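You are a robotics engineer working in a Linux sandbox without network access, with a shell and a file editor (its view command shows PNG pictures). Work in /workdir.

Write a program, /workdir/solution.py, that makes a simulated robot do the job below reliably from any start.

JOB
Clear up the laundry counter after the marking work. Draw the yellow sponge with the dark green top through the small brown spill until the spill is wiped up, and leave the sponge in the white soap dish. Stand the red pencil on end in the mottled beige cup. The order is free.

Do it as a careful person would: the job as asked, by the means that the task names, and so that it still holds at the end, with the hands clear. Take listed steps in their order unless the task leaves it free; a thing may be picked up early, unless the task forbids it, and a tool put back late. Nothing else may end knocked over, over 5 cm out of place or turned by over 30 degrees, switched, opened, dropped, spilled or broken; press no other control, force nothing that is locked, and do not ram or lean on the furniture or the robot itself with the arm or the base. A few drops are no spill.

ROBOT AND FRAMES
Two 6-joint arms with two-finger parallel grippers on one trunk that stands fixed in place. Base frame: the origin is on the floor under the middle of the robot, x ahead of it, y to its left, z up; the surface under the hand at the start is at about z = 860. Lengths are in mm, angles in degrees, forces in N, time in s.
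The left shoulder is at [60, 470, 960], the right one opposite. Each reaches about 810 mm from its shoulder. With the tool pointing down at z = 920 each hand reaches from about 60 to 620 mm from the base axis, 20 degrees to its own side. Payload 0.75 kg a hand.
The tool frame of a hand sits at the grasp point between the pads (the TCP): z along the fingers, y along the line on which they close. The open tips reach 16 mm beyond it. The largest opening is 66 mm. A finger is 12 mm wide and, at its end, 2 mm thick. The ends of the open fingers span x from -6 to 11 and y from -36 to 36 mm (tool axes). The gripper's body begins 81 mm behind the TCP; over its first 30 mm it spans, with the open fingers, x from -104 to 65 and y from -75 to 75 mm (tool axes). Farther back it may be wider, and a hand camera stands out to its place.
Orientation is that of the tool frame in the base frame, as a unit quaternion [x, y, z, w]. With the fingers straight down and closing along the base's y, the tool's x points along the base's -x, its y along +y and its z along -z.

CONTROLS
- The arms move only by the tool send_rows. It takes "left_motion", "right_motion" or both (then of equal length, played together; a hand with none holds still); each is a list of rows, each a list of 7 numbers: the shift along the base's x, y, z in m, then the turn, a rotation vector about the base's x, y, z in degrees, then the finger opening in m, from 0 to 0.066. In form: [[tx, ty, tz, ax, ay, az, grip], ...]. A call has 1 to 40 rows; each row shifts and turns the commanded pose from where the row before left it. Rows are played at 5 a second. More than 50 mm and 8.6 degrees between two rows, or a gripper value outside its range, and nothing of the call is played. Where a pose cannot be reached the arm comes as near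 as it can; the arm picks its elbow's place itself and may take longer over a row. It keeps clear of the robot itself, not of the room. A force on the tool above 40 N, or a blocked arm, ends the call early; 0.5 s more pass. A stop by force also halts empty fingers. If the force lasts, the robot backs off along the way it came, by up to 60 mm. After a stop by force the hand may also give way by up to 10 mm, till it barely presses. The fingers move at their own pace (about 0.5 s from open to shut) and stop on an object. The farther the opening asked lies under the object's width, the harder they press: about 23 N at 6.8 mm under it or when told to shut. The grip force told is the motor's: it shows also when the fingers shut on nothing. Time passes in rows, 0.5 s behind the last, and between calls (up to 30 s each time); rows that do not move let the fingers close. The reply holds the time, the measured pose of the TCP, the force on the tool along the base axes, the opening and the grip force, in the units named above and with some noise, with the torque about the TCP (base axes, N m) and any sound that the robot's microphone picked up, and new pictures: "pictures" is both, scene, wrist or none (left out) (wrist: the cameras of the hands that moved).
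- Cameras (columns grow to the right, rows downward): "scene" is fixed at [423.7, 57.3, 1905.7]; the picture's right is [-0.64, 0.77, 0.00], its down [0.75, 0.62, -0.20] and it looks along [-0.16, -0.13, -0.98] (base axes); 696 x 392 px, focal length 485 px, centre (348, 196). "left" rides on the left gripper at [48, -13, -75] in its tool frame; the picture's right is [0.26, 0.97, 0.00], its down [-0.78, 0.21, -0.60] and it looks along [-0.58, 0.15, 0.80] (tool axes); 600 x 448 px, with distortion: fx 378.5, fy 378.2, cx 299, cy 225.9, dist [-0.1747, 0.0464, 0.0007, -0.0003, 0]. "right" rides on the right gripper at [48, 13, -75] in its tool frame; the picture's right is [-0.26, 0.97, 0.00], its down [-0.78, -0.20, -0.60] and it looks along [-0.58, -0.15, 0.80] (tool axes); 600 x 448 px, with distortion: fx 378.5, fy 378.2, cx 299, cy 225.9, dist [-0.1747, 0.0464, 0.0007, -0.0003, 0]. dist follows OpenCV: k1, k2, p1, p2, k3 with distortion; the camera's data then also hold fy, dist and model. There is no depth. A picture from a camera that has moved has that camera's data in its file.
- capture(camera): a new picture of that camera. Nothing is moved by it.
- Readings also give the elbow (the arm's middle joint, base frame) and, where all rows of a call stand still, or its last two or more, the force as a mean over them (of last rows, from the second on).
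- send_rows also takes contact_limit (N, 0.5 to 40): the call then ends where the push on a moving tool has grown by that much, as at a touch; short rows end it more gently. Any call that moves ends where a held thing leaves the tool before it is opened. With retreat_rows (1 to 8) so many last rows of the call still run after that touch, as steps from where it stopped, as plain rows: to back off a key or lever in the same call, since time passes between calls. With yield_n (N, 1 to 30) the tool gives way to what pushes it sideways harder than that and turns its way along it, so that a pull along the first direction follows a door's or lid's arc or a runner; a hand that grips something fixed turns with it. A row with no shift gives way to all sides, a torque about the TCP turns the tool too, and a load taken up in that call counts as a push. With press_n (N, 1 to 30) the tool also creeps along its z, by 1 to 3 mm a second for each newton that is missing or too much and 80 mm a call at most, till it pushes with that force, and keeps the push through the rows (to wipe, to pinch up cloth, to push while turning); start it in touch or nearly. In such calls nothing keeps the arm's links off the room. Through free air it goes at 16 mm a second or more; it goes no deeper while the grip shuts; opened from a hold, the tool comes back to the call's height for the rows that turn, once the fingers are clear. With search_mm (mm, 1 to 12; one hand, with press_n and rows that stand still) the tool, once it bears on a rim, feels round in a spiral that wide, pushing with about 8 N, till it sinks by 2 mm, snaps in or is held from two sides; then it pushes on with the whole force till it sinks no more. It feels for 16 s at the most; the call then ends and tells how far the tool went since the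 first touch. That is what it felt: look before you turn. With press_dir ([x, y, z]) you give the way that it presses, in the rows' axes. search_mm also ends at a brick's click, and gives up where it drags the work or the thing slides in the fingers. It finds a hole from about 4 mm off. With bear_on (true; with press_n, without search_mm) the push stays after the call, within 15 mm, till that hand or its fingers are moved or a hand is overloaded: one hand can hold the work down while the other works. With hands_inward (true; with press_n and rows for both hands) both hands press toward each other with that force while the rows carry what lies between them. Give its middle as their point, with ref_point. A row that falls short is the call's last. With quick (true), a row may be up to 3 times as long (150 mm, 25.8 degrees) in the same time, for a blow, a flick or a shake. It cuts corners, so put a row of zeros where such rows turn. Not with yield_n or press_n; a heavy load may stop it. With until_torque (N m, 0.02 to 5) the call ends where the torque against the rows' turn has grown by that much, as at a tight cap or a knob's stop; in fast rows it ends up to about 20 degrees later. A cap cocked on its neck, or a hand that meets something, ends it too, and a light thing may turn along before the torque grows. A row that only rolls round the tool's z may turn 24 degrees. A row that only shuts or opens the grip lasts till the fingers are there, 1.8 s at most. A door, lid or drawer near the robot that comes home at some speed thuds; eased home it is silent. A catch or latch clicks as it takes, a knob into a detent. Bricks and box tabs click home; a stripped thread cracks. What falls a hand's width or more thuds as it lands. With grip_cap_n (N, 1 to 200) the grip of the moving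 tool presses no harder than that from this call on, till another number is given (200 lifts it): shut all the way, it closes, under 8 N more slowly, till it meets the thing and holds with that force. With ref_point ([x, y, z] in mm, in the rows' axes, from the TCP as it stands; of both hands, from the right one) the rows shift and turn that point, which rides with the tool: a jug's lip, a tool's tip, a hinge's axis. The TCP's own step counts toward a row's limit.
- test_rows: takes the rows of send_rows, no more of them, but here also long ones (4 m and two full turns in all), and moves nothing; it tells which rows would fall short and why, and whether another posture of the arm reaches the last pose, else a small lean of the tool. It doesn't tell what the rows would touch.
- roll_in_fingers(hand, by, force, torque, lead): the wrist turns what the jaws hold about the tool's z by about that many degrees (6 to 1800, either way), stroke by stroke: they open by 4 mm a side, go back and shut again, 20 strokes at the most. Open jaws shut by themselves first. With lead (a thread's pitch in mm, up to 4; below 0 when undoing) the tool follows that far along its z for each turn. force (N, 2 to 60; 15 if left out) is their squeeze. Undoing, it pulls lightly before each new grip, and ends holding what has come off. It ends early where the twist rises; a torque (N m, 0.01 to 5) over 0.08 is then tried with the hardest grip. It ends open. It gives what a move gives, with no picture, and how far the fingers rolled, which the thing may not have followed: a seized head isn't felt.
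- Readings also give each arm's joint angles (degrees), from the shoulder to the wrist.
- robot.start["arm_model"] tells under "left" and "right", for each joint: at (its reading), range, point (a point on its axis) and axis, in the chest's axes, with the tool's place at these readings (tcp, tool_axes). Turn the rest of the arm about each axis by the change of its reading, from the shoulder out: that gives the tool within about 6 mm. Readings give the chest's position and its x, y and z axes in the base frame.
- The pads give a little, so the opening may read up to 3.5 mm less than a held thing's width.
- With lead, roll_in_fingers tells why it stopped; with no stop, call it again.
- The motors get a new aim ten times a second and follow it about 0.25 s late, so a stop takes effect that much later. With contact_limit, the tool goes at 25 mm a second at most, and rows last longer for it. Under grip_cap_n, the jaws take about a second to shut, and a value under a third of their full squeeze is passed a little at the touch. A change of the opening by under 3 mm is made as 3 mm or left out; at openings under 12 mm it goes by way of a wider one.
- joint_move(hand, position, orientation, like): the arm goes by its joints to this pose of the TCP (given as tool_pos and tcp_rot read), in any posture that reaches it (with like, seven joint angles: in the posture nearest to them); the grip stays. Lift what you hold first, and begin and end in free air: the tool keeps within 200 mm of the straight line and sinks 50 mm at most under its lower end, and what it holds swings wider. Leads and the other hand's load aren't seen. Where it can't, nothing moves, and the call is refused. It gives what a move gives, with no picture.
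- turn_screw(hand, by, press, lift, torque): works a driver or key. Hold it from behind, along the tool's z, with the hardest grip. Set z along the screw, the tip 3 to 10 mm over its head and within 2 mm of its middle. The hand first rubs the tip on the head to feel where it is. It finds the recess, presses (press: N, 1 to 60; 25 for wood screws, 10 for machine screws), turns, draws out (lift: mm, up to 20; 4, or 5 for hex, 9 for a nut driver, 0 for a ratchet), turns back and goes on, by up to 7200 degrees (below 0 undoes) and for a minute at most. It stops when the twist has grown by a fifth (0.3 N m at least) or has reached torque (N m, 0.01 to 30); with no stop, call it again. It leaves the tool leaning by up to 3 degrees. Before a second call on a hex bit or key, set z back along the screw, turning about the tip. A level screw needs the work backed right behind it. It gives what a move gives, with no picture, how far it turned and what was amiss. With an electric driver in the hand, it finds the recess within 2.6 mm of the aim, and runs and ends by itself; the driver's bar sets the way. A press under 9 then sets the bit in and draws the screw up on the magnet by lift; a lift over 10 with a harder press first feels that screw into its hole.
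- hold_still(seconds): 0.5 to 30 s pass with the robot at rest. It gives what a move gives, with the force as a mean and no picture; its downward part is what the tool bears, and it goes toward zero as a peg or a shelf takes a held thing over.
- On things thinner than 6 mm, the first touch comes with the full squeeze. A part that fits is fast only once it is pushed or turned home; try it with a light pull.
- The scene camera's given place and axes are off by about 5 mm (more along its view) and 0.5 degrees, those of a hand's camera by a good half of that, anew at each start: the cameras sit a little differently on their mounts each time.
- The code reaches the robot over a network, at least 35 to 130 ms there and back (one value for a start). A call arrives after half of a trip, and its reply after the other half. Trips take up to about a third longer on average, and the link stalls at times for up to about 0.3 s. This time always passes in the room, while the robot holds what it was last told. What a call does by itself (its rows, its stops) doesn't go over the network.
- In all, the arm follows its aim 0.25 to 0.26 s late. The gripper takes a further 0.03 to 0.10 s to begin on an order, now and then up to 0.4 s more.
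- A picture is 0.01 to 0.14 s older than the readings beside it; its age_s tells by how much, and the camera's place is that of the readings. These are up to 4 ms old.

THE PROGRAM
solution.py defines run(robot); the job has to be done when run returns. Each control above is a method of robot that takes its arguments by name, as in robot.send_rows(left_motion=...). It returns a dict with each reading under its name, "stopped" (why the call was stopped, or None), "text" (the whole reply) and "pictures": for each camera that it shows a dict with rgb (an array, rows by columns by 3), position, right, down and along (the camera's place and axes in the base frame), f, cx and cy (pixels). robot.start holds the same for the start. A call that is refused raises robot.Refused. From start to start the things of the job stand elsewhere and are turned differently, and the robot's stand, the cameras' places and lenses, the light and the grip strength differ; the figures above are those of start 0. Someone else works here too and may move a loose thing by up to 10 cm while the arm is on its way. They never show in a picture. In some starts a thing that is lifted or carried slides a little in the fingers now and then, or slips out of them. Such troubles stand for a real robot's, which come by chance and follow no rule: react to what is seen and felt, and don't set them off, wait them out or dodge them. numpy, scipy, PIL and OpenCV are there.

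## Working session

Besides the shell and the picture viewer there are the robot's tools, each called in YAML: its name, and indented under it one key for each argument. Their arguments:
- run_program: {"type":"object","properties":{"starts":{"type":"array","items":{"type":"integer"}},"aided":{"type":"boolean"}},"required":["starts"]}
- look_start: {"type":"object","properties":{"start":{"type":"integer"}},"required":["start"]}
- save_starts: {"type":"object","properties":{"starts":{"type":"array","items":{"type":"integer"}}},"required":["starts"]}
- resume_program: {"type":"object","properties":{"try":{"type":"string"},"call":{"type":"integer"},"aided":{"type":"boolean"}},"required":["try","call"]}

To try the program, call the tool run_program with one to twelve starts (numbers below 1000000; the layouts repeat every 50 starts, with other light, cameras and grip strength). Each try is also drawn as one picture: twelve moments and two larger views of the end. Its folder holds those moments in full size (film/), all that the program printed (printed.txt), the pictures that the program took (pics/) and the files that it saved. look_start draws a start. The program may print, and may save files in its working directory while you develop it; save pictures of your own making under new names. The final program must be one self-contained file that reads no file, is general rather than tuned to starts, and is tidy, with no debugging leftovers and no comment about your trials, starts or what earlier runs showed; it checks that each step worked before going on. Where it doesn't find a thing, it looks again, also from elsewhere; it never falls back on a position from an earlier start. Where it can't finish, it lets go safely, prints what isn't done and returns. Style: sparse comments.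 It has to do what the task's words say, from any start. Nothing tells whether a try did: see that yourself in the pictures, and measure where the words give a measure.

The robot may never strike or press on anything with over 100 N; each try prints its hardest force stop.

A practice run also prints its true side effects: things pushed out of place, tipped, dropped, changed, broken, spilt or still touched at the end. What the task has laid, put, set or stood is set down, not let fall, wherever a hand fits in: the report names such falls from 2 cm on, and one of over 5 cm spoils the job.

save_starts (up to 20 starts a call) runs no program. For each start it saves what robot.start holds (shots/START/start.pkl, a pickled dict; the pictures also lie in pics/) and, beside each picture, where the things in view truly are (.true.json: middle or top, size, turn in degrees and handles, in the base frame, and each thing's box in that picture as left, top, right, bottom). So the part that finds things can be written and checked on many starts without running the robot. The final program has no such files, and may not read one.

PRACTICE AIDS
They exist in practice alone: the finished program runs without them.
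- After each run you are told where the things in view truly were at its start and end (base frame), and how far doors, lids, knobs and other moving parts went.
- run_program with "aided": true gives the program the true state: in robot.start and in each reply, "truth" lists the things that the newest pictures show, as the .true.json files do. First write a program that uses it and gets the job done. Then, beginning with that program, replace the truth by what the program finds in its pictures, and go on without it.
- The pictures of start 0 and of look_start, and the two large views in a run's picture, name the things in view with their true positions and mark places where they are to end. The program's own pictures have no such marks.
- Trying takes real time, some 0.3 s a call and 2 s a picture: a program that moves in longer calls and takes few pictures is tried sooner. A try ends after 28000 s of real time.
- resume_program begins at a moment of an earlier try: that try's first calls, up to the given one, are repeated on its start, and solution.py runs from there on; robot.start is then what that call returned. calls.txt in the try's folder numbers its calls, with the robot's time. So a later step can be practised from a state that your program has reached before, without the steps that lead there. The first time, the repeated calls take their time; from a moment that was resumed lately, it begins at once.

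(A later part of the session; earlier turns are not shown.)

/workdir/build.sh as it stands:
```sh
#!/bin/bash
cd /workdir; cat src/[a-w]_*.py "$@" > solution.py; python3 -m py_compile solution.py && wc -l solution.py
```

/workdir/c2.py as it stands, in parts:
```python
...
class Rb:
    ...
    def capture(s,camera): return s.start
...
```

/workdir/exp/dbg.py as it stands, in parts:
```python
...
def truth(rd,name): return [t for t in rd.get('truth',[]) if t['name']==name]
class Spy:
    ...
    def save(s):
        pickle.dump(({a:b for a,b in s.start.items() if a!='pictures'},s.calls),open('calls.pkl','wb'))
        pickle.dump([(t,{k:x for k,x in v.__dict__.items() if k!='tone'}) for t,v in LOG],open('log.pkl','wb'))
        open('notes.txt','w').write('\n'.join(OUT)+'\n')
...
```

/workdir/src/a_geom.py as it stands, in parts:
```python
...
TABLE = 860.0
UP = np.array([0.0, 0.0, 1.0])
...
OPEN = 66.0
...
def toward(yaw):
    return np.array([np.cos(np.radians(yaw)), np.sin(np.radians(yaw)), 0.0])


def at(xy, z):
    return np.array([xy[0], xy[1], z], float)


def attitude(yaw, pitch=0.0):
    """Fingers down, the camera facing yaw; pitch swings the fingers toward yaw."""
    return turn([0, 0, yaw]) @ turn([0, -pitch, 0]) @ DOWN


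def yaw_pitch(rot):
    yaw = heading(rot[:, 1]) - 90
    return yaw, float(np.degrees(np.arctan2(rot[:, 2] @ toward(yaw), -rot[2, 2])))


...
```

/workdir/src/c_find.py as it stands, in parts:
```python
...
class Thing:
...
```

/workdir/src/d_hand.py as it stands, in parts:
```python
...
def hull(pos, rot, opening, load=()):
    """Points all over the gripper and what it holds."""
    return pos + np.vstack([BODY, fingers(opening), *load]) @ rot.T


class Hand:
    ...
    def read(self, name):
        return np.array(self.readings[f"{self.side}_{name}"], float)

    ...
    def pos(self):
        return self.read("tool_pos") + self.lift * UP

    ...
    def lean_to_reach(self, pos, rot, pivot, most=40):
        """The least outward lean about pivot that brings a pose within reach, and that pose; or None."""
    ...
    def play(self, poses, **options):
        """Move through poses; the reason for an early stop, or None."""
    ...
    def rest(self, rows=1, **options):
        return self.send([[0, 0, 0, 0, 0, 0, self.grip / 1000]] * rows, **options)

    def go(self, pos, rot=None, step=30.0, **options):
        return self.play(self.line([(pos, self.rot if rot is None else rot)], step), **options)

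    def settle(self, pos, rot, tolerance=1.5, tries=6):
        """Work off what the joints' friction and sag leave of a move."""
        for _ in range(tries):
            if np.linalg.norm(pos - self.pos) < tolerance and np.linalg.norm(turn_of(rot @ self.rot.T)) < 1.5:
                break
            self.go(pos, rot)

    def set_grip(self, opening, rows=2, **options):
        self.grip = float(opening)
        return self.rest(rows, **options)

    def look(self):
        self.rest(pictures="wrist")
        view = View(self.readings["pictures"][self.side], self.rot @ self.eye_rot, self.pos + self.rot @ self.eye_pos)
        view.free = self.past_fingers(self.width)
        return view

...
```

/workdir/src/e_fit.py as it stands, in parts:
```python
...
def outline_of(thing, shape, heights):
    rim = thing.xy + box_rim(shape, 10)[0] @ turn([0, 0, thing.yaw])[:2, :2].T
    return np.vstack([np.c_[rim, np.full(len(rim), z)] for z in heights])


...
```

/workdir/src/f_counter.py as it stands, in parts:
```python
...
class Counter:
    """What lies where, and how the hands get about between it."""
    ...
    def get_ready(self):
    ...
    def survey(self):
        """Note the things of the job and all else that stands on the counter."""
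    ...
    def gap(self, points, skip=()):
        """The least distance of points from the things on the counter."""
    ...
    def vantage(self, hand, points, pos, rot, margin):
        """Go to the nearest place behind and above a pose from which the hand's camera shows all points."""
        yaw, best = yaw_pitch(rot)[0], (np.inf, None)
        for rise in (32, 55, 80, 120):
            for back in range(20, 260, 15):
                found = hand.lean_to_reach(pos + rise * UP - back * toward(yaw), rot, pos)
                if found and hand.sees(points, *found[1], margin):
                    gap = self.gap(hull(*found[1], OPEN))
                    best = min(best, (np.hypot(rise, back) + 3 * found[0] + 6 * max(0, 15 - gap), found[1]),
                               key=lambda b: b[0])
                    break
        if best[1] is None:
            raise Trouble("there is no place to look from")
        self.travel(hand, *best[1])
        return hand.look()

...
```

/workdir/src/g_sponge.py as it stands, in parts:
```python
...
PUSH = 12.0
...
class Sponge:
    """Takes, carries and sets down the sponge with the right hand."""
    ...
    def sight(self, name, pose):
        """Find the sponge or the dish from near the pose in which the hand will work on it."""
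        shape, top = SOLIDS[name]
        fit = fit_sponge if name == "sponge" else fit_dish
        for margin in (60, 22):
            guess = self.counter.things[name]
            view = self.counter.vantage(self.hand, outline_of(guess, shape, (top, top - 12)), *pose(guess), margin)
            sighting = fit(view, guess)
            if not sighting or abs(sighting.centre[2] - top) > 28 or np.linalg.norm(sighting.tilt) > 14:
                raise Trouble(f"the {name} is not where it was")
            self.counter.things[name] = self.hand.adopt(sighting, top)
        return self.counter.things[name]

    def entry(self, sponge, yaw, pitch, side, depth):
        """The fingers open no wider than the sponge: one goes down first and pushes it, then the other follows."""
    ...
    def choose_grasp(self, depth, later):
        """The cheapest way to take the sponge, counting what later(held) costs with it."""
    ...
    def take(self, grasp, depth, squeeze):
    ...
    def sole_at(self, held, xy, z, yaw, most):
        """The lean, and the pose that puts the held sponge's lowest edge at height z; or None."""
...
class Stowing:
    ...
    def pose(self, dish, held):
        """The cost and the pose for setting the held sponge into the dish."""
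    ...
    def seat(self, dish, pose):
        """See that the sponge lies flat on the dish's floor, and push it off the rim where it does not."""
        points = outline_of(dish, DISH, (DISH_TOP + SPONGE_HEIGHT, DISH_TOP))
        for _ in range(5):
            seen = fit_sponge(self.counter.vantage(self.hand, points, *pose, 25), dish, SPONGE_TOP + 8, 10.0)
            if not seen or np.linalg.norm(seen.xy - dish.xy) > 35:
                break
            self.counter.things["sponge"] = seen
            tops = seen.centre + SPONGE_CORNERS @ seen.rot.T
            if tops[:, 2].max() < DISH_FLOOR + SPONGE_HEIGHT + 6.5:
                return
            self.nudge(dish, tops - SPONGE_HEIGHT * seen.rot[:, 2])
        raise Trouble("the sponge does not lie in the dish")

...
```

View /workdir/tmp/m.png

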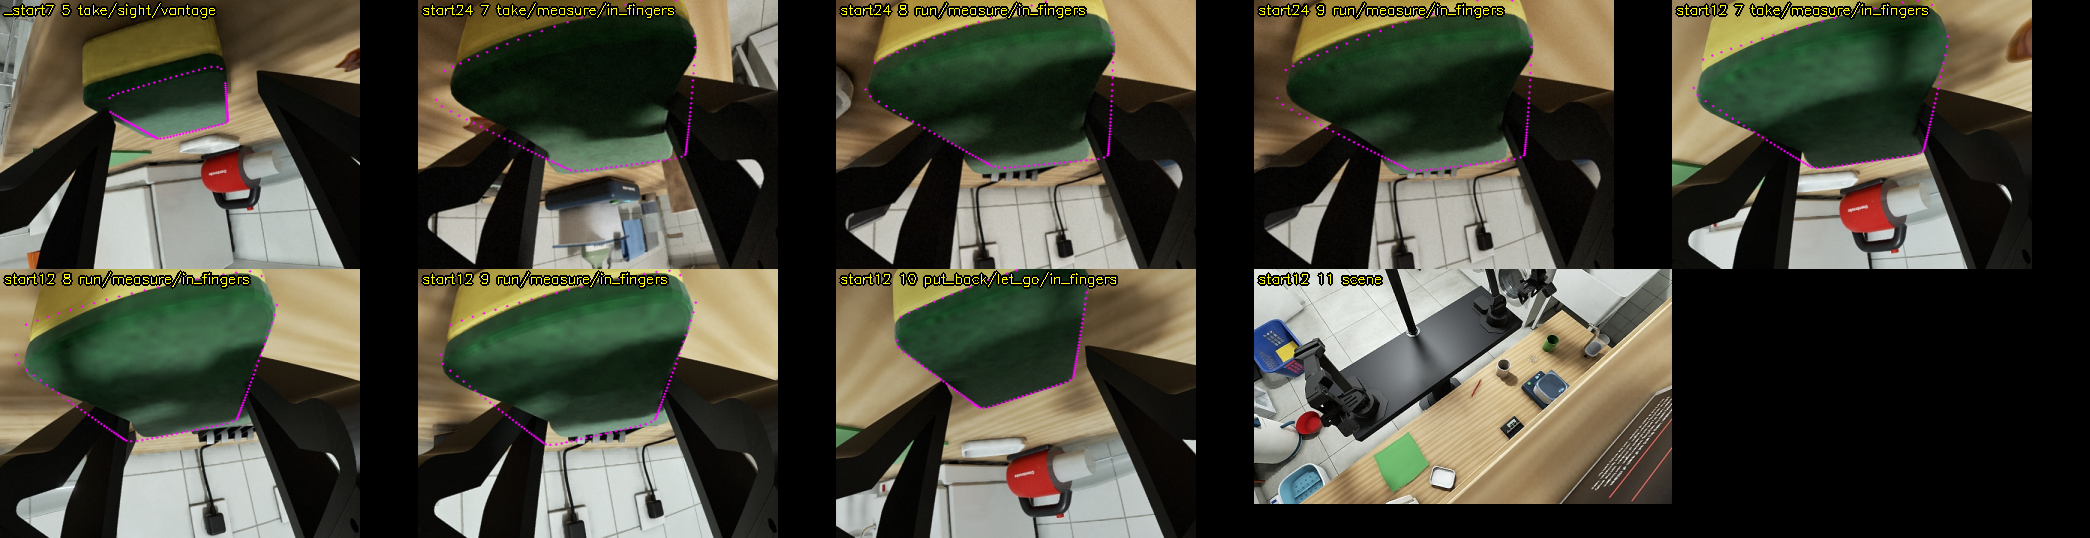

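```bash
cd /workdir
python3 - <<'E'
p='/workdir/src/f_counter.py'; s=open(p).read()
s=s.replace('''        """Go to the nearest place behind and above a pose from which the hand's camera shows all points."""''','''        """Look from the nearest place behind or above a pose from which the hand's camera shows all points."""''')
s=s.replace("for rise in (32, 55, 80, 120):","for rise in (0, 25, 50, 90):").replace("for back in range(20, 260, 15):","for back in range(5, 260, 15):")
s=s.replace("hand.lean_to_reach(pos + rise * UP - back * toward(yaw), rot, pos)","hand.lean_to_reach(pos + rise * UP - back * toward(yaw), rot, points.mean(0))")
s=s.replace("gap = self.gap(hull(*found[1], OPEN))\n                    best","gap = min(self.gap(hull(*found[1], OPEN)), found[1][0][2] - pos[2] + 15)\n                    best")
open(p,'w').write(s)
p='/workdir/src/g_sponge.py'; s=open(p).read()
s=s.replace('''        for margin in (60, 22):
            guess = self.counter.things[name]
            view = self.counter.vantage(self.hand, outline_of(guess, shape, (top, top - 12)), *pose(guess), margin)
''','''        for close in (False, True):
            guess = self.counter.things[name]
            rot = pose(guess)[1]
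            stance = (at(guess.xy, 928), rot, 22) if close else (at(guess.xy, 975), attitude(yaw_pitch(rot)[0], 12), 50)
            view = self.counter.vantage(self.hand, outline_of(guess, shape, (top, top - 12)), *stance)
''')
s=s.replace("self.counter.vantage(self.hand, points, *pose, 25)","self.counter.vantage(self.hand, points, at(dish.xy, 940), pose[1], 25)")
s=s.replace("at(guess.xy, 928)","at(guess.xy, TABLE + 68)").replace("at(guess.xy, 975)","at(guess.xy, TABLE + 115)").replace("at(dish.xy, 940)","at(dish.xy, TABLE + 80)")
open(p,'w').write(s)
E
cat > exp/e11.py <<'E'


def run(robot):
    robot=Spy(robot)
    try:
        C=Counter(robot); C.get_ready(); v=C.survey(); S=Sponge(C); R=C.right
        def T():
            R.look(); t=truth(R.readings,'sponge') or truth(robot.capture(camera='scene'),'sponge'); return np.array(t[0]['centre']),t[0]['top_z']
        flip=1
        for name,depth in (('steps',(23,46)),('steps',(13,52)),('fast',(13,52)),('back',(13,52)),('roll',(13,52)),('fast',(23,46)),('back',(23,46))):
            g=S.choose_grasp(depth[0],lambda h:0); flip=-flip; g[2]=flip
            S.take(g,*depth)
            place=S.taken_from[0]; pos,rot=S.sole_at(S.held,place.xy,TABLE,place.yaw,16)[1]
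            R.go(pos,rot,step=8); R.settle(pos,rot,tries=2); pos,rot=R.pos,R.rot; ahead=toward(place.yaw); R.load=[]
            R.set_grip(OPEN,3); c0,_=T(); o=f'{name} {depth[0]} open z{c0[2]:.0f}:'
            def rep(): c,top=T(); return f' [{R.pos[2]-pos[2]:.0f}] {(c-c0)@ahead:.0f},{c[2]:.0f}/{top:.0f}'
            if name=='steps':
                for r in range(5,depth[0]+16,5): R.go(pos+r*UP,rot); o+=rep()
            if name=='fast': R.go(pos+(depth[0]+16)*UP,rot,step=45); o+=rep()
            if name=='back':
                R.go(pos-62*ahead,rot,step=10); o+=rep(); R.go(R.pos+(depth[0]+16)*UP,rot); o+=rep()
            if name=='roll':
                R.play(S.entry(Thing(place.xy+flip*PUSH*toward(place.yaw+90)[:2],place.yaw),*g,depth[0])[::-1]); o+=rep()
            R.rest(10); o+=' wait'+rep(); print(o)
            if T()[0][2]>877:
                p=R.pos; R.play([(p+k*UP,R.rot) for k in (14,-4)*5]); print('   shaken',rep())
                if T()[0][2]>877: return
            C.things['sponge']=Thing(T()[0],place.yaw)
    finally: robot.save()
E
./build.sh exp/dbg.py exp/e11.py
```

```text
1192 solution.py
```

run_program:
  starts: [12,7]
  aided: true

```text
start 12: the program ran to its end; ended at 242 s after 198 calls; force stops 0; side effects: none; picture: runs/017_start12/film.png
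truly, at the start (base frame, mm): sponge middle [378.0, -141.0, 876.0]; soap dish middle [595.0, -360.0, 868.0], turned -141.0 degrees; eye pencil middle [353.0, 46.0, 864.0], turned 22.0 degrees; brush cup middle [367.0, 225.0, 905.0], turned -106.0 degrees; ultrasonic cleaner start button middle [521.0, 270.0, 909.0], slid to -0.0 (shut 0.0, open 4.0); ultrasonic cleaner lid middle [608.0, 310.0, 984.0], turned to -0.0 degrees (shut 0.0, open 105.0)
truly, at the end (base frame, mm): sponge middle [345.0, -109.0, 876.0]; soap dish middle [595.0, -360.0, 868.0], turned -141.0 degrees; eye pencil middle [353.0, 46.0, 864.0], turned 22.0 degrees; brush cup middle [367.0, 225.0, 905.0], turned -106.0 degrees; mixing cup middle [420.0, 550.0, 903.0], turned -90.0 degrees; battery charger middle [650.0, 50.0, 875.0], turned -90.0 degrees; green wiping cloth middle [412.0, -472.0, 863.0], its own corners [[313.0, -368.0, 863.0], [307.0, -566.0, 863.0], [506.0, -572.0, 864.0], [512.0, -375.0, 865.0]], 100% lying open; ultrasonic cleaner lid middle [608.0, 310.0, 984.0], turned to -0.0 degrees (shut 0.0, open 105.0); hand vacuum middle [750.0, -259.0, 936.0], turned -90.0 degrees
truly, parts that move: ultrasonic cleaner start button slides from 0 (shut) to 4 (open) mm: -0 at the start, -0 to -0 on the way, -0 at the end; ultrasonic cleaner lid turns from 0 (shut) to 105 (open) degrees: -0 at the start, -0 to -0 on the way, -0 at the end; towel warmer door turns from 0 (shut) to 110 (open) degrees: 0 at the start, 0 to 0 on the way, 0 at the end; hand vacuum power button slides from 0 (shut) to 2 (open) mm: -0 at the start, -0 to -0 on the way, -0 at the end; cleaning cupboard right door turns from 0 (shut) to 100 (open) degrees: 0 at the start, 0 to 0 on the way, 0 at the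 end
steps 23 open z876: [6] 1,877/893 [12] 0,876/892 [17] 0,877/893 [20] 0,876/892 [25] 0,876/892 [31] 0,876/892 [36] 0,876/892 wait [38] 0,876/892
steps 13 open z876: [4] -1,877/893 [10] -1,877/893 [15] -1,877/893 [20] -1,876/892 [27] -1,876/892 wait [29] -1,876/892
fast 13 open z876: [29] -0,876/892 wait [30] -0,876/892
back 13 open z876: [-2] -4,876/892 [27] -4,876/892 wait [29] -4,876/892
roll 13 open z876: [36] 1,876/892 wait [37] 1,876/892
fast 23 open z876: [40] -0,876/892 wait [41] -0,876/892
back 23 open z876: [-0] -57,876/892 [40] -56,876/892 wait [41] -56,876/892

start 7: the program crashed; ended at 61 s after 49 calls; force stops 0; side effects: bath sponge was laid on the spill, not wiped over it; picture: runs/017_start7/film.png
truly, at the start (base frame, mm): sponge middle [403.0, -36.0, 876.0]; soap dish middle [633.0, -194.0, 868.0], turned 170.0 degrees; eye pencil middle [374.0, 239.0, 864.0], turned 6.0 degrees; brush cup middle [551.0, 186.0, 905.0], turned 156.0 degrees; ultrasonic cleaner start button middle [571.0, 370.0, 909.0], slid to -0.0 (shut 0.0, open 4.0); green wiping cloth middle [462.0, -372.0, 863.0], its own corners [[363.0, -268.0, 863.0], [357.0, -466.0, 863.0], [556.0, -472.0, 864.0], [562.0, -275.0, 865.0]], 100% lying open; ultrasonic cleaner lid middle [658.0, 410.0, 984.0], turned to -0.0 degrees (shut 0.0, open 105.0)
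truly, at the end (base frame, mm): sponge middle [413.0, -27.0, 876.0]; soap dish middle [633.0, -194.0, 868.0], turned 170.0 degrees; eye pencil middle [374.0, 239.0, 864.0], turned 6.0 degrees; brush cup middle [551.0, 186.0, 905.0], turned 156.0 degrees; battery charger middle [700.0, 150.0, 875.0], turned -90.0 degrees; mixing cup middle [470.0, 650.0, 903.0], turned -90.0 degrees; green wiping cloth middle [462.0, -372.0, 863.0], its own corners [[363.0, -268.0, 863.0], [357.0, -466.0, 863.0], [556.0, -472.0, 864.0], [562.0, -275.0, 865.0]], 100% lying open; ultrasonic cleaner start button middle [571.0, 370.0, 909.0], slid to -0.0 (shut 0.0, open 4.0)
truly, parts that move: ultrasonic cleaner start button slides from 0 (shut) to 4 (open) mm: -0 at the start, -0 to -0 on the way, -0 at the end; ultrasonic cleaner lid turns from 0 (shut) to 105 (open) degrees: -0 at the start, -0 to -0 on the way, -0 at the end; towel warmer door turns from 0 (shut) to 110 (open) degrees: 0 at the start, 0 to 0 on the way, 0 at the end; cleaning cupboard right door turns from 0 (shut) to 100 (open) degrees: 0 at the start, 0 to 0 on the way, 0 at the end; hand vacuum power button slides from 0 (shut) to 2 (open) mm: -0 at the start, -0 to -0 on the way, -0 at the end
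steps 23 open z876: [0] 0,876/892 [10] 0,876/892 [14] 0,876/892 [25] 0,876/892 [27] 0,876/892 [30] 0,876/892 [40] 0,876/892 wait [41] 0,876/892
Traceback (most recent call last):
  File "solution.py", line 1175, in run
    S.take(g,*depth)
    ~~~~~~^^^^^^^^^^
  File "solution.py", line 941, in take
    self.counter.travel(hand, *poses[0], ("sponge",))
    ~~~~~~~~~~~~~~~~~~~^^^^^^^^^^^^^^^^^^^^^^^^^^^^^^
  File "solution.py", line 805, in travel
    raise Trouble("a place is out of reach")
<run_path>.Trouble: a place is out of reach
```

```bash
cd /workdir && ls && wc -l src/* exp/* && cat build.sh
```

```text
__pycache__
a1.py
a10.py
a2.py
a3.py
a4.py
a5.py
a6.py
a7.py
a8.py
a9.py
b1.py
b2.py
build.sh
c1.py
c2.py
d1.py
exp
f1.py
f2.py
f3.py
g1.py
k.py
kin.py
lib.py
m.py
montage.py
o1.py
pics
plot.py
pnp.py
runs
shots
solution.py
src
start0
tmp
tr.py
v.py
   88 src/a_geom.py
   95 src/b_view.py
  177 src/c_find.py
  262 src/d_hand.py
  102 src/e_fit.py
  138 src/f_counter.py
  259 src/g_sponge.py
   28 exp/common.py
   42 exp/dbg.py
   15 exp/e10.py
   29 exp/e11.py
   16 exp/e2.py
   35 exp/e3.py
   14 exp/e4.py
   15 exp/e5.py
   46 exp/e6.py
   32 exp/e7.py
   30 exp/e8.py
   31 exp/e9.py
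 1454 total
#!/bin/bash
cd /workdir; cat src/[a-w]_*.py "$@" > solution.py; python3 -m py_compile solution.py && wc -l solution.py
```

```bash
cd /workdir && cat src/a_geom.py src/b_view.py src/c_find.py
```

```text
"""Wipe the spill with the sponge, leave it in the soap dish, and stand the pencil in the cup."""
import copy

import cv2
import numpy as np
from scipy import ndimage
from scipy.optimize import least_squares
from scipy.spatial.transform import Rotation

TABLE = 860.0
UP = np.array([0.0, 0.0, 1.0])
DOWN = np.diag([-1.0, 1.0, -1.0])
OPEN = 66.0
TIP = 16.0


def turn(vector):
    return Rotation.from_rotvec(np.asarray(vector, float), degrees=True).as_matrix()


def turn_of(matrix):
    return Rotation.from_matrix(matrix).as_rotvec(degrees=True)


def wrap(angle, period=360.0):
    return (angle + period / 2) % period - period / 2


def heading(vector):
    return float(np.degrees(np.arctan2(vector[1], vector[0])))


def toward(yaw):
    return np.array([np.cos(np.radians(yaw)), np.sin(np.radians(yaw)), 0.0])


def at(xy, z):
    return np.array([xy[0], xy[1], z], float)


def attitude(yaw, pitch=0.0):
    """Fingers down, the camera facing yaw; pitch swings the fingers toward yaw."""
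    return turn([0, 0, yaw]) @ turn([0, -pitch, 0]) @ DOWN


def yaw_pitch(rot):
    yaw = heading(rot[:, 1]) - 90
    return yaw, float(np.degrees(np.arctan2(rot[:, 2] @ toward(yaw), -rot[2, 2])))


class Kinematics:
    def __init__(self, model, chest):
        self.used = [i for i, (low, high) in enumerate(model["range"]) if high > low]
        self.zero, self.limits, points, axes = (
            np.array(model[key], float)[self.used] for key in ("at", "range", "point", "axis"))
        self.points = points + chest
        self.axes = axes / np.linalg.norm(axes, axis=1, keepdims=True)
        self.tcp = np.array(model["tcp"]) + chest
        self.rot = Rotation.from_matrix(np.array(model["tool_axes"]).T).as_matrix()

    def forward(self, joints):
        rot, shift, points, axes = np.eye(3), np.zeros(3), [], []
        steps = turn(self.axes * (joints - self.zero)[:, None])
        for point, axis, step in zip(self.points, self.axes, steps):
            points.append(rot @ point + shift)
            axes.append(rot @ axis)
            shift = shift + rot @ (point - step @ point)
            rot = rot @ step
        tcp, axes = rot @ self.tcp + shift, np.array(axes)
        jacobian = np.vstack([np.radians(np.cross(axes, tcp - np.array(points)).T), axes.T])
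        return tcp, rot @ self.rot, jacobian

    def inverse(self, pos, rot, joints):
        """The joint angles for a pose, found from a nearby posture, or None."""
        joints = np.array(joints, float)
        for _ in range(25):
            tcp, now, jacobian = self.forward(joints)
            miss = np.r_[pos - tcp, turn_of(rot @ now.T)]
            if np.abs(miss).max() < 0.02:
                return joints
            step = np.linalg.solve(jacobian.T @ jacobian + 1e-3 * np.eye(6), jacobian.T @ miss)
            joints += step * min(1.0, 20 / np.abs(step).max())
        return None

    def margin(self, joints):
        if joints is None:
            return -1.0
        return float(min((joints - self.limits[:, 0]).min(), (self.limits[:, 1] - joints).min()))


def tones(rgb):
    """Log red/green, log green/blue and log brightness, relative to the counter's wood."""
    log = np.log(rgb.astype(np.float32) + 6)
    tone = np.dstack([log[..., 0] - log[..., 1], log[..., 1] - log[..., 2], log[..., 1]])
    red, yellow, light = np.moveaxis(tone, 2, 0)
    wood = (red > 0.06) & (red < 0.36) & (yellow > 0.19) & (yellow < 0.55) & (light > 4.4)
    usual = np.median(tone[wood], axis=0) if wood.mean() > 0.02 else [0.15, 0.31, 5.0]
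    return tone - np.float32(usual)


def ramp(value, zero, one):
    return np.clip((value - zero) / (one - zero), 0, 1)


def sample(image, uv, border=0.0):
    uv = np.float32(uv)
    return cv2.remap(image, uv[..., 0], uv[..., 1], cv2.INTER_LINEAR, borderValue=(border,) * 3)


class View:
    """A picture with its camera's pose."""

    def __init__(self, picture, rot=None, pos=None):
        self.rgb = picture["rgb"]
        self.tone = tones(self.rgb)
        self.focal = np.array([picture["f"], picture.get("fy", picture["f"])])
        self.centre = np.array([picture["cx"], picture["cy"]])
        self.dist = np.array(picture.get("dist", np.zeros(5)), float)
        axes = np.array([picture["right"], picture["down"], picture["along"]], float).T
        self.rot = Rotation.from_matrix(axes).as_matrix() if rot is None else rot
        self.pos = np.array(picture["position"], float) if pos is None else pos
        self.free = np.ones(self.rgb.shape[:2], np.float32)

    def project(self, points, rot=None, pos=None):
        rot, pos = (self.rot, self.pos) if rot is None else (rot, pos)
        local = (np.asarray(points, float) - pos) @ rot
        depth = np.maximum(local[..., 2], 1e-3 + 0.2 * np.abs(local[..., :2]).max(-1))
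        x, y = local[..., 0] / depth, local[..., 1] / depth
        k1, k2, p1, p2, k3 = self.dist
        r = x * x + y * y
        gain = 1 + r * (k1 + r * (k2 + r * k3))
        return self.centre + self.focal * np.stack(
            [x * gain + 2 * p1 * x * y + p2 * (r + 2 * x * x),
             y * gain + p1 * (r + 2 * y * y) + 2 * p2 * x * y], -1)

    def rays(self, uv):
        flat = ((np.asarray(uv, float) - self.centre) / self.focal).reshape(-1, 1, 2)
        flat = cv2.undistortPointsIter(flat, np.eye(3), self.dist, None, None, (3, 30, 1e-8))[:, 0]
        return np.c_[flat, np.ones(len(flat))] @ self.rot.T

    def hit(self, uv, z):
        rays = self.rays(uv)
        return self.pos + rays * (z - self.pos[2]) / np.minimum(rays[:, 2:], -1e-3)


def edge_offsets(score, free, uv, normals, reach):
    """Along each normal, where score falls most steeply, and by how much."""
    steps = np.arange(-reach - 2, reach + 3)
    line = uv[:, None] + steps[None, :, None] * normals[:, None]
    profile, seen = sample(score, line), sample(free, line) > 0.99
    fall = (profile[:, :-4] + profile[:, 1:-3] - profile[:, 3:-1] - profile[:, 4:]) / 2
    fall *= seen[:, :-4] & seen[:, 4:]
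    best = np.clip(np.argmax(fall * (1 - 0.3 * np.abs(steps[2:-2]) / reach), 1), 1, 2 * reach - 1)
    before, peak, after = (fall[np.arange(len(uv)), best + k] for k in (-1, 0, 1))
    nudge = np.clip(0.5 * (after - before) / np.maximum(2 * peak - before - after, 1e-6), -1, 1)
    return best - reach + nudge, peak * (before > 0) * (after > 0)


def fit_outline(outline, start, spread, stages, free, used=True):
    """Fit the parameters of outline(x) -> (points, points just outside) to edges, in stages of (score, reach).

    Returns them with the share of visible points that lie on an edge, and those edges' summed strength."""
    x, spread = np.array(start, float), np.array(spread, float)
    for score, reach in stages:
        uv, outside = outline(x)
        normals = (outside - uv) / np.linalg.norm(outside - uv, axis=1, keepdims=True)
        offset, strength = edge_offsets(np.float32(score), free, uv, normals, reach)
        good = (strength > 0.09) & used
        if good.sum() < 8:
            return x, 0.0, 0
        edges, weight = uv + normals * offset[:, None], np.minimum(strength[good], 0.6)

        def misses(x):
            return ((outline(x)[0] - edges) * normals).sum(1)[good]

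        def residuals(x):
            miss = misses(x)
            return np.r_[weight * miss / (1 + (miss / (0.3 * reach)) ** 2) ** 0.35, (x - start) / spread]

        x = least_squares(residuals, x, x_scale=spread, max_nfev=8).x
    close = np.abs(misses(x)) < 2.0
    visible = (sample(free, uv[None])[0] > 0.99) & used
    return x, close.sum() / max(1, visible.sum()), weight[close].sum()


CELL = 2.0
CORNER = np.array([200.0, -500.0])
GRID = CORNER + CELL * np.dstack(np.mgrid[:290, :510])

SPONGE = (47.5, 32.5, 7.0)  # half length, half width, corner radius
SPONGE_TOP = TABLE + 32
DISH = (55.0, 40.0, 20.0)
DISH_TOP = TABLE + 16
PENCIL_HALF, PAINT_HALF, PENCIL_RADIUS = 65.0, 51.0, 4.5
CUP_RADIUS, CUP_TOP, CUP_FLOOR = 35.5, TABLE + 90, TABLE + 7


class Thing:
    def __init__(self, xy, yaw=0.0, score=1.0):
        self.xy, self.yaw, self.score = np.array(xy[:2], float), float(yaw), float(score)

    def local(self, xy):
        return (np.asarray(xy)[..., :2] - self.xy) @ turn([0, 0, self.yaw])[:2, :2]


def box_distance(local, shape):
    """Signed distance from a rounded rectangle."""
    over = np.abs(local) - np.array(shape[:2]) + shape[2]
    return np.linalg.norm(np.maximum(over, 0), axis=-1) + np.minimum(over.max(-1), 0) - shape[2]


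def green(tone):
    return ramp(tone[..., 0], -0.3, -0.8) * ramp(tone[..., 1], -0.25, 0.0)


def greenish(tone):
    """Green also where it is seen at a slant and looks pale."""
    return ramp(tone[..., 0] - 0.5 * np.minimum(tone[..., 1], 0), -0.13, -0.38)


def grey(tone):
    return ramp(tone[..., 1], -0.05, -0.19) * ramp(np.abs(tone[..., 0] + 0.12), 0.26, 0.16)


def white(tone):
    return grey(tone) * ramp(tone[..., 2], -1.2, -0.6)


def red(tone):
    return ramp(tone[..., 0] - 0.55 * np.maximum(tone[..., 1], 0), 0.2, 0.55)


def brown(tone):
    return ramp(tone[..., 1], 0.25, 0.6) * ramp(tone[..., 0], 0.12, 0.3) * (1 - red(tone))


def wooden(tone):
    """Bare counter, in light or in shadow."""
    shade = np.clip(-tone[..., 2], 0, 1.2)
    return (ramp(np.abs(tone[..., 0] - 0.06 * shade), 0.2, 0.12)
            * ramp(np.abs(tone[..., 1] - 0.07 * shade - 0.03), 0.24, 0.15)
            * ramp(tone[..., 2], -2.2, -1.7))


def from_above(view, score, z):
    """score and the seen area, resampled onto the counter's grid at height z."""
    uv = view.project(np.dstack([GRID, np.full(GRID.shape[:2], z)]))
    seen = np.float32(sample(view.free, uv) > 0.99)
    return sample(np.float32(score), uv) * seen, seen


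def best_box(view, score, z, shape, inner, outer, allowed, step=6):
    """The best place for a rounded rectangle with score in the band inner and none in outer."""
    score, seen = from_above(view, score, z)
    reach = int((np.hypot(*shape[:2]) + outer[1]) / CELL) + 1
    offsets = CELL * np.dstack(np.mgrid[-reach:reach + 1, -reach:reach + 1])
    best = Thing((0, 0), 0, -1)
    for yaw in range(0, 180, step):
        distance = box_distance(Thing((0, 0), yaw).local(offsets), shape)
        means = []
        for (low, high), least in ((inner, 0.8), (outer, 0.3)):
            kernel = np.float32((distance > low) & (distance <= high))
            total, share = (cv2.filter2D(image, -1, kernel / kernel.sum(), borderType=cv2.BORDER_CONSTANT)
                            for image in (score, seen))
            means.append(total / np.maximum(share, least))
        fit = (means[0] - 1.3 * means[1]) * allowed
        cell = np.unravel_index(np.argmax(fit), fit.shape)
        if fit[cell] > best.score:
            best = Thing(GRID[cell], yaw, fit[cell])
    return best


def region(near=None, radius=160.0):
    inside = (GRID[..., 0] > 240) & (GRID[..., 0] < 730) & (np.abs(GRID[..., 1]) < 470)
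    return inside if near is None else inside & (np.linalg.norm(GRID - near, axis=2) < radius)


def find_sponge(view, allowed):
    allowed = allowed & (GRID[..., 1] < 330)
    found = best_box(view, green(view.tone), SPONGE_TOP, SPONGE, (-99, -2), (4, 12), allowed)
    return found if found.score > 0.55 else None


def find_dish(view, allowed):
    found = best_box(view, white(view.tone), DISH_TOP - 4, DISH, (-99, -2), (4, 12), allowed)
    return found if found.score > 0.55 else None


def find_pencil(view, allowed):
    score = red(view.tone)
    shape = (PAINT_HALF, 3.0, 0.0)
    found = best_box(view, score, TABLE + PENCIL_RADIUS, shape, (-99, 0), (6, 12), allowed, 4)
    if found.score < 0.35:
        return None
    weight = from_above(view, score, TABLE + PENCIL_RADIUS)[0]
    weight *= box_distance(found.local(GRID), (PAINT_HALF + 15, 10.0, 0.0)) < 0
    points, weight = GRID[weight > 0.3], weight[weight > 0.3]
    middle = np.average(points, 0, weight)
    axis = np.linalg.eigh(np.cov(points.T, aweights=weight))[1][:, 1]
    ends = np.percentile((points - middle) @ axis, [1, 99])
    return Thing(middle + axis * ends.mean(), heading(axis), found.score)


def ring(radius, count=48):
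    angles = np.linspace(0, 2 * np.pi, count, endpoint=False)
    return radius * np.c_[np.cos(angles), np.sin(angles)]


def cup_outline(view, xy, rot=None, pos=None):
    """Points on the cup's silhouette, and points just outside them."""
    eye = view.pos if pos is None else pos
    normals = ring(1.0)
    facing = normals @ (eye[:2] - xy) > CUP_RADIUS
    z = np.where(facing, TABLE + 2, CUP_TOP)
    radius = np.where(facing, CUP_RADIUS - 1.5, CUP_RADIUS)[:, None]
    return [view.project(np.c_[xy + normals * (radius + out), z], rot, pos) for out in (0, 1)]


def find_cup(view, allowed):
    """A pale ring at the rim's height, round a darker inside, on a grey body that stands on wood."""
    light, seen = from_above(view, view.tone[..., 2], CUP_TOP)
    pale = from_above(view, white(view.tone), CUP_TOP)[0]
    votes = np.zeros_like(light)
    for normal in ring(1.0, 32):
        def shifted(image, radius):
            shift = np.float32([[1, 0, -normal[1] * radius / CELL], [0, 1, -normal[0] * radius / CELL]])
            return cv2.warpAffine(image, shift, image.shape[::-1])
        rim = np.maximum(shifted(light, CUP_RADIUS - 1), shifted(light, CUP_RADIUS - 3))
        rise = ramp(rim - shifted(light, CUP_RADIUS - 8), 0.0, 0.2) * shifted(seen, CUP_RADIUS - 8)
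        votes += rise * shifted(pale, CUP_RADIUS - 2) / 32
    votes *= allowed
    peaks = np.argwhere((votes == ndimage.maximum_filter(votes, 9)) & (votes > 0.2))
    best, body, wood = None, np.float32(1 - wooden(view.tone)), np.float32(wooden(view.tone))
    for cell in sorted(map(tuple, peaks), key=lambda c: -votes[c])[:12]:
        near = tuple(slice(max(c - 2, 0), c + 3) for c in cell)
        weight = np.maximum(votes[near] - 0.7 * votes[cell], 0).ravel()
        xy = np.average(GRID[near].reshape(-1, 2), 0, weight)
        edge, outside = cup_outline(view, xy)
        filled = sample(body, (edge - 5 * (outside - edge))[None]).mean()
        alone = sample(wood, (edge + 7 * (outside - edge))[None]).mean()
        score = votes[cell] * (0.4 + 0.6 * filled) * (0.4 + 0.6 * alone)
        if score > 0.3 and (best is None or score > best.score):
            best = Thing(xy, 0, score)
    return best


def find_spill(view, allowed, least=250.0):
    """The grid points of the largest brown patch that lies on wood, or None."""
    wet = (from_above(view, brown(view.tone), TABLE)[0] > 0.5) & allowed
    wood = from_above(view, wooden(view.tone), TABLE)[0]
    labels, count = ndimage.label(ndimage.binary_opening(wet))
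    best = None
    for label in range(1, count + 1):
        patch = labels == label
        area = patch.sum() * CELL ** 2
        if least < area < 12000 and (best is None or patch.sum() > len(best)):
            around = ndimage.binary_dilation(patch, iterations=5) & ~ndimage.binary_dilation(patch, iterations=2)
            if wood[around].mean() > 0.65:
                best = GRID[patch]
    return best
```

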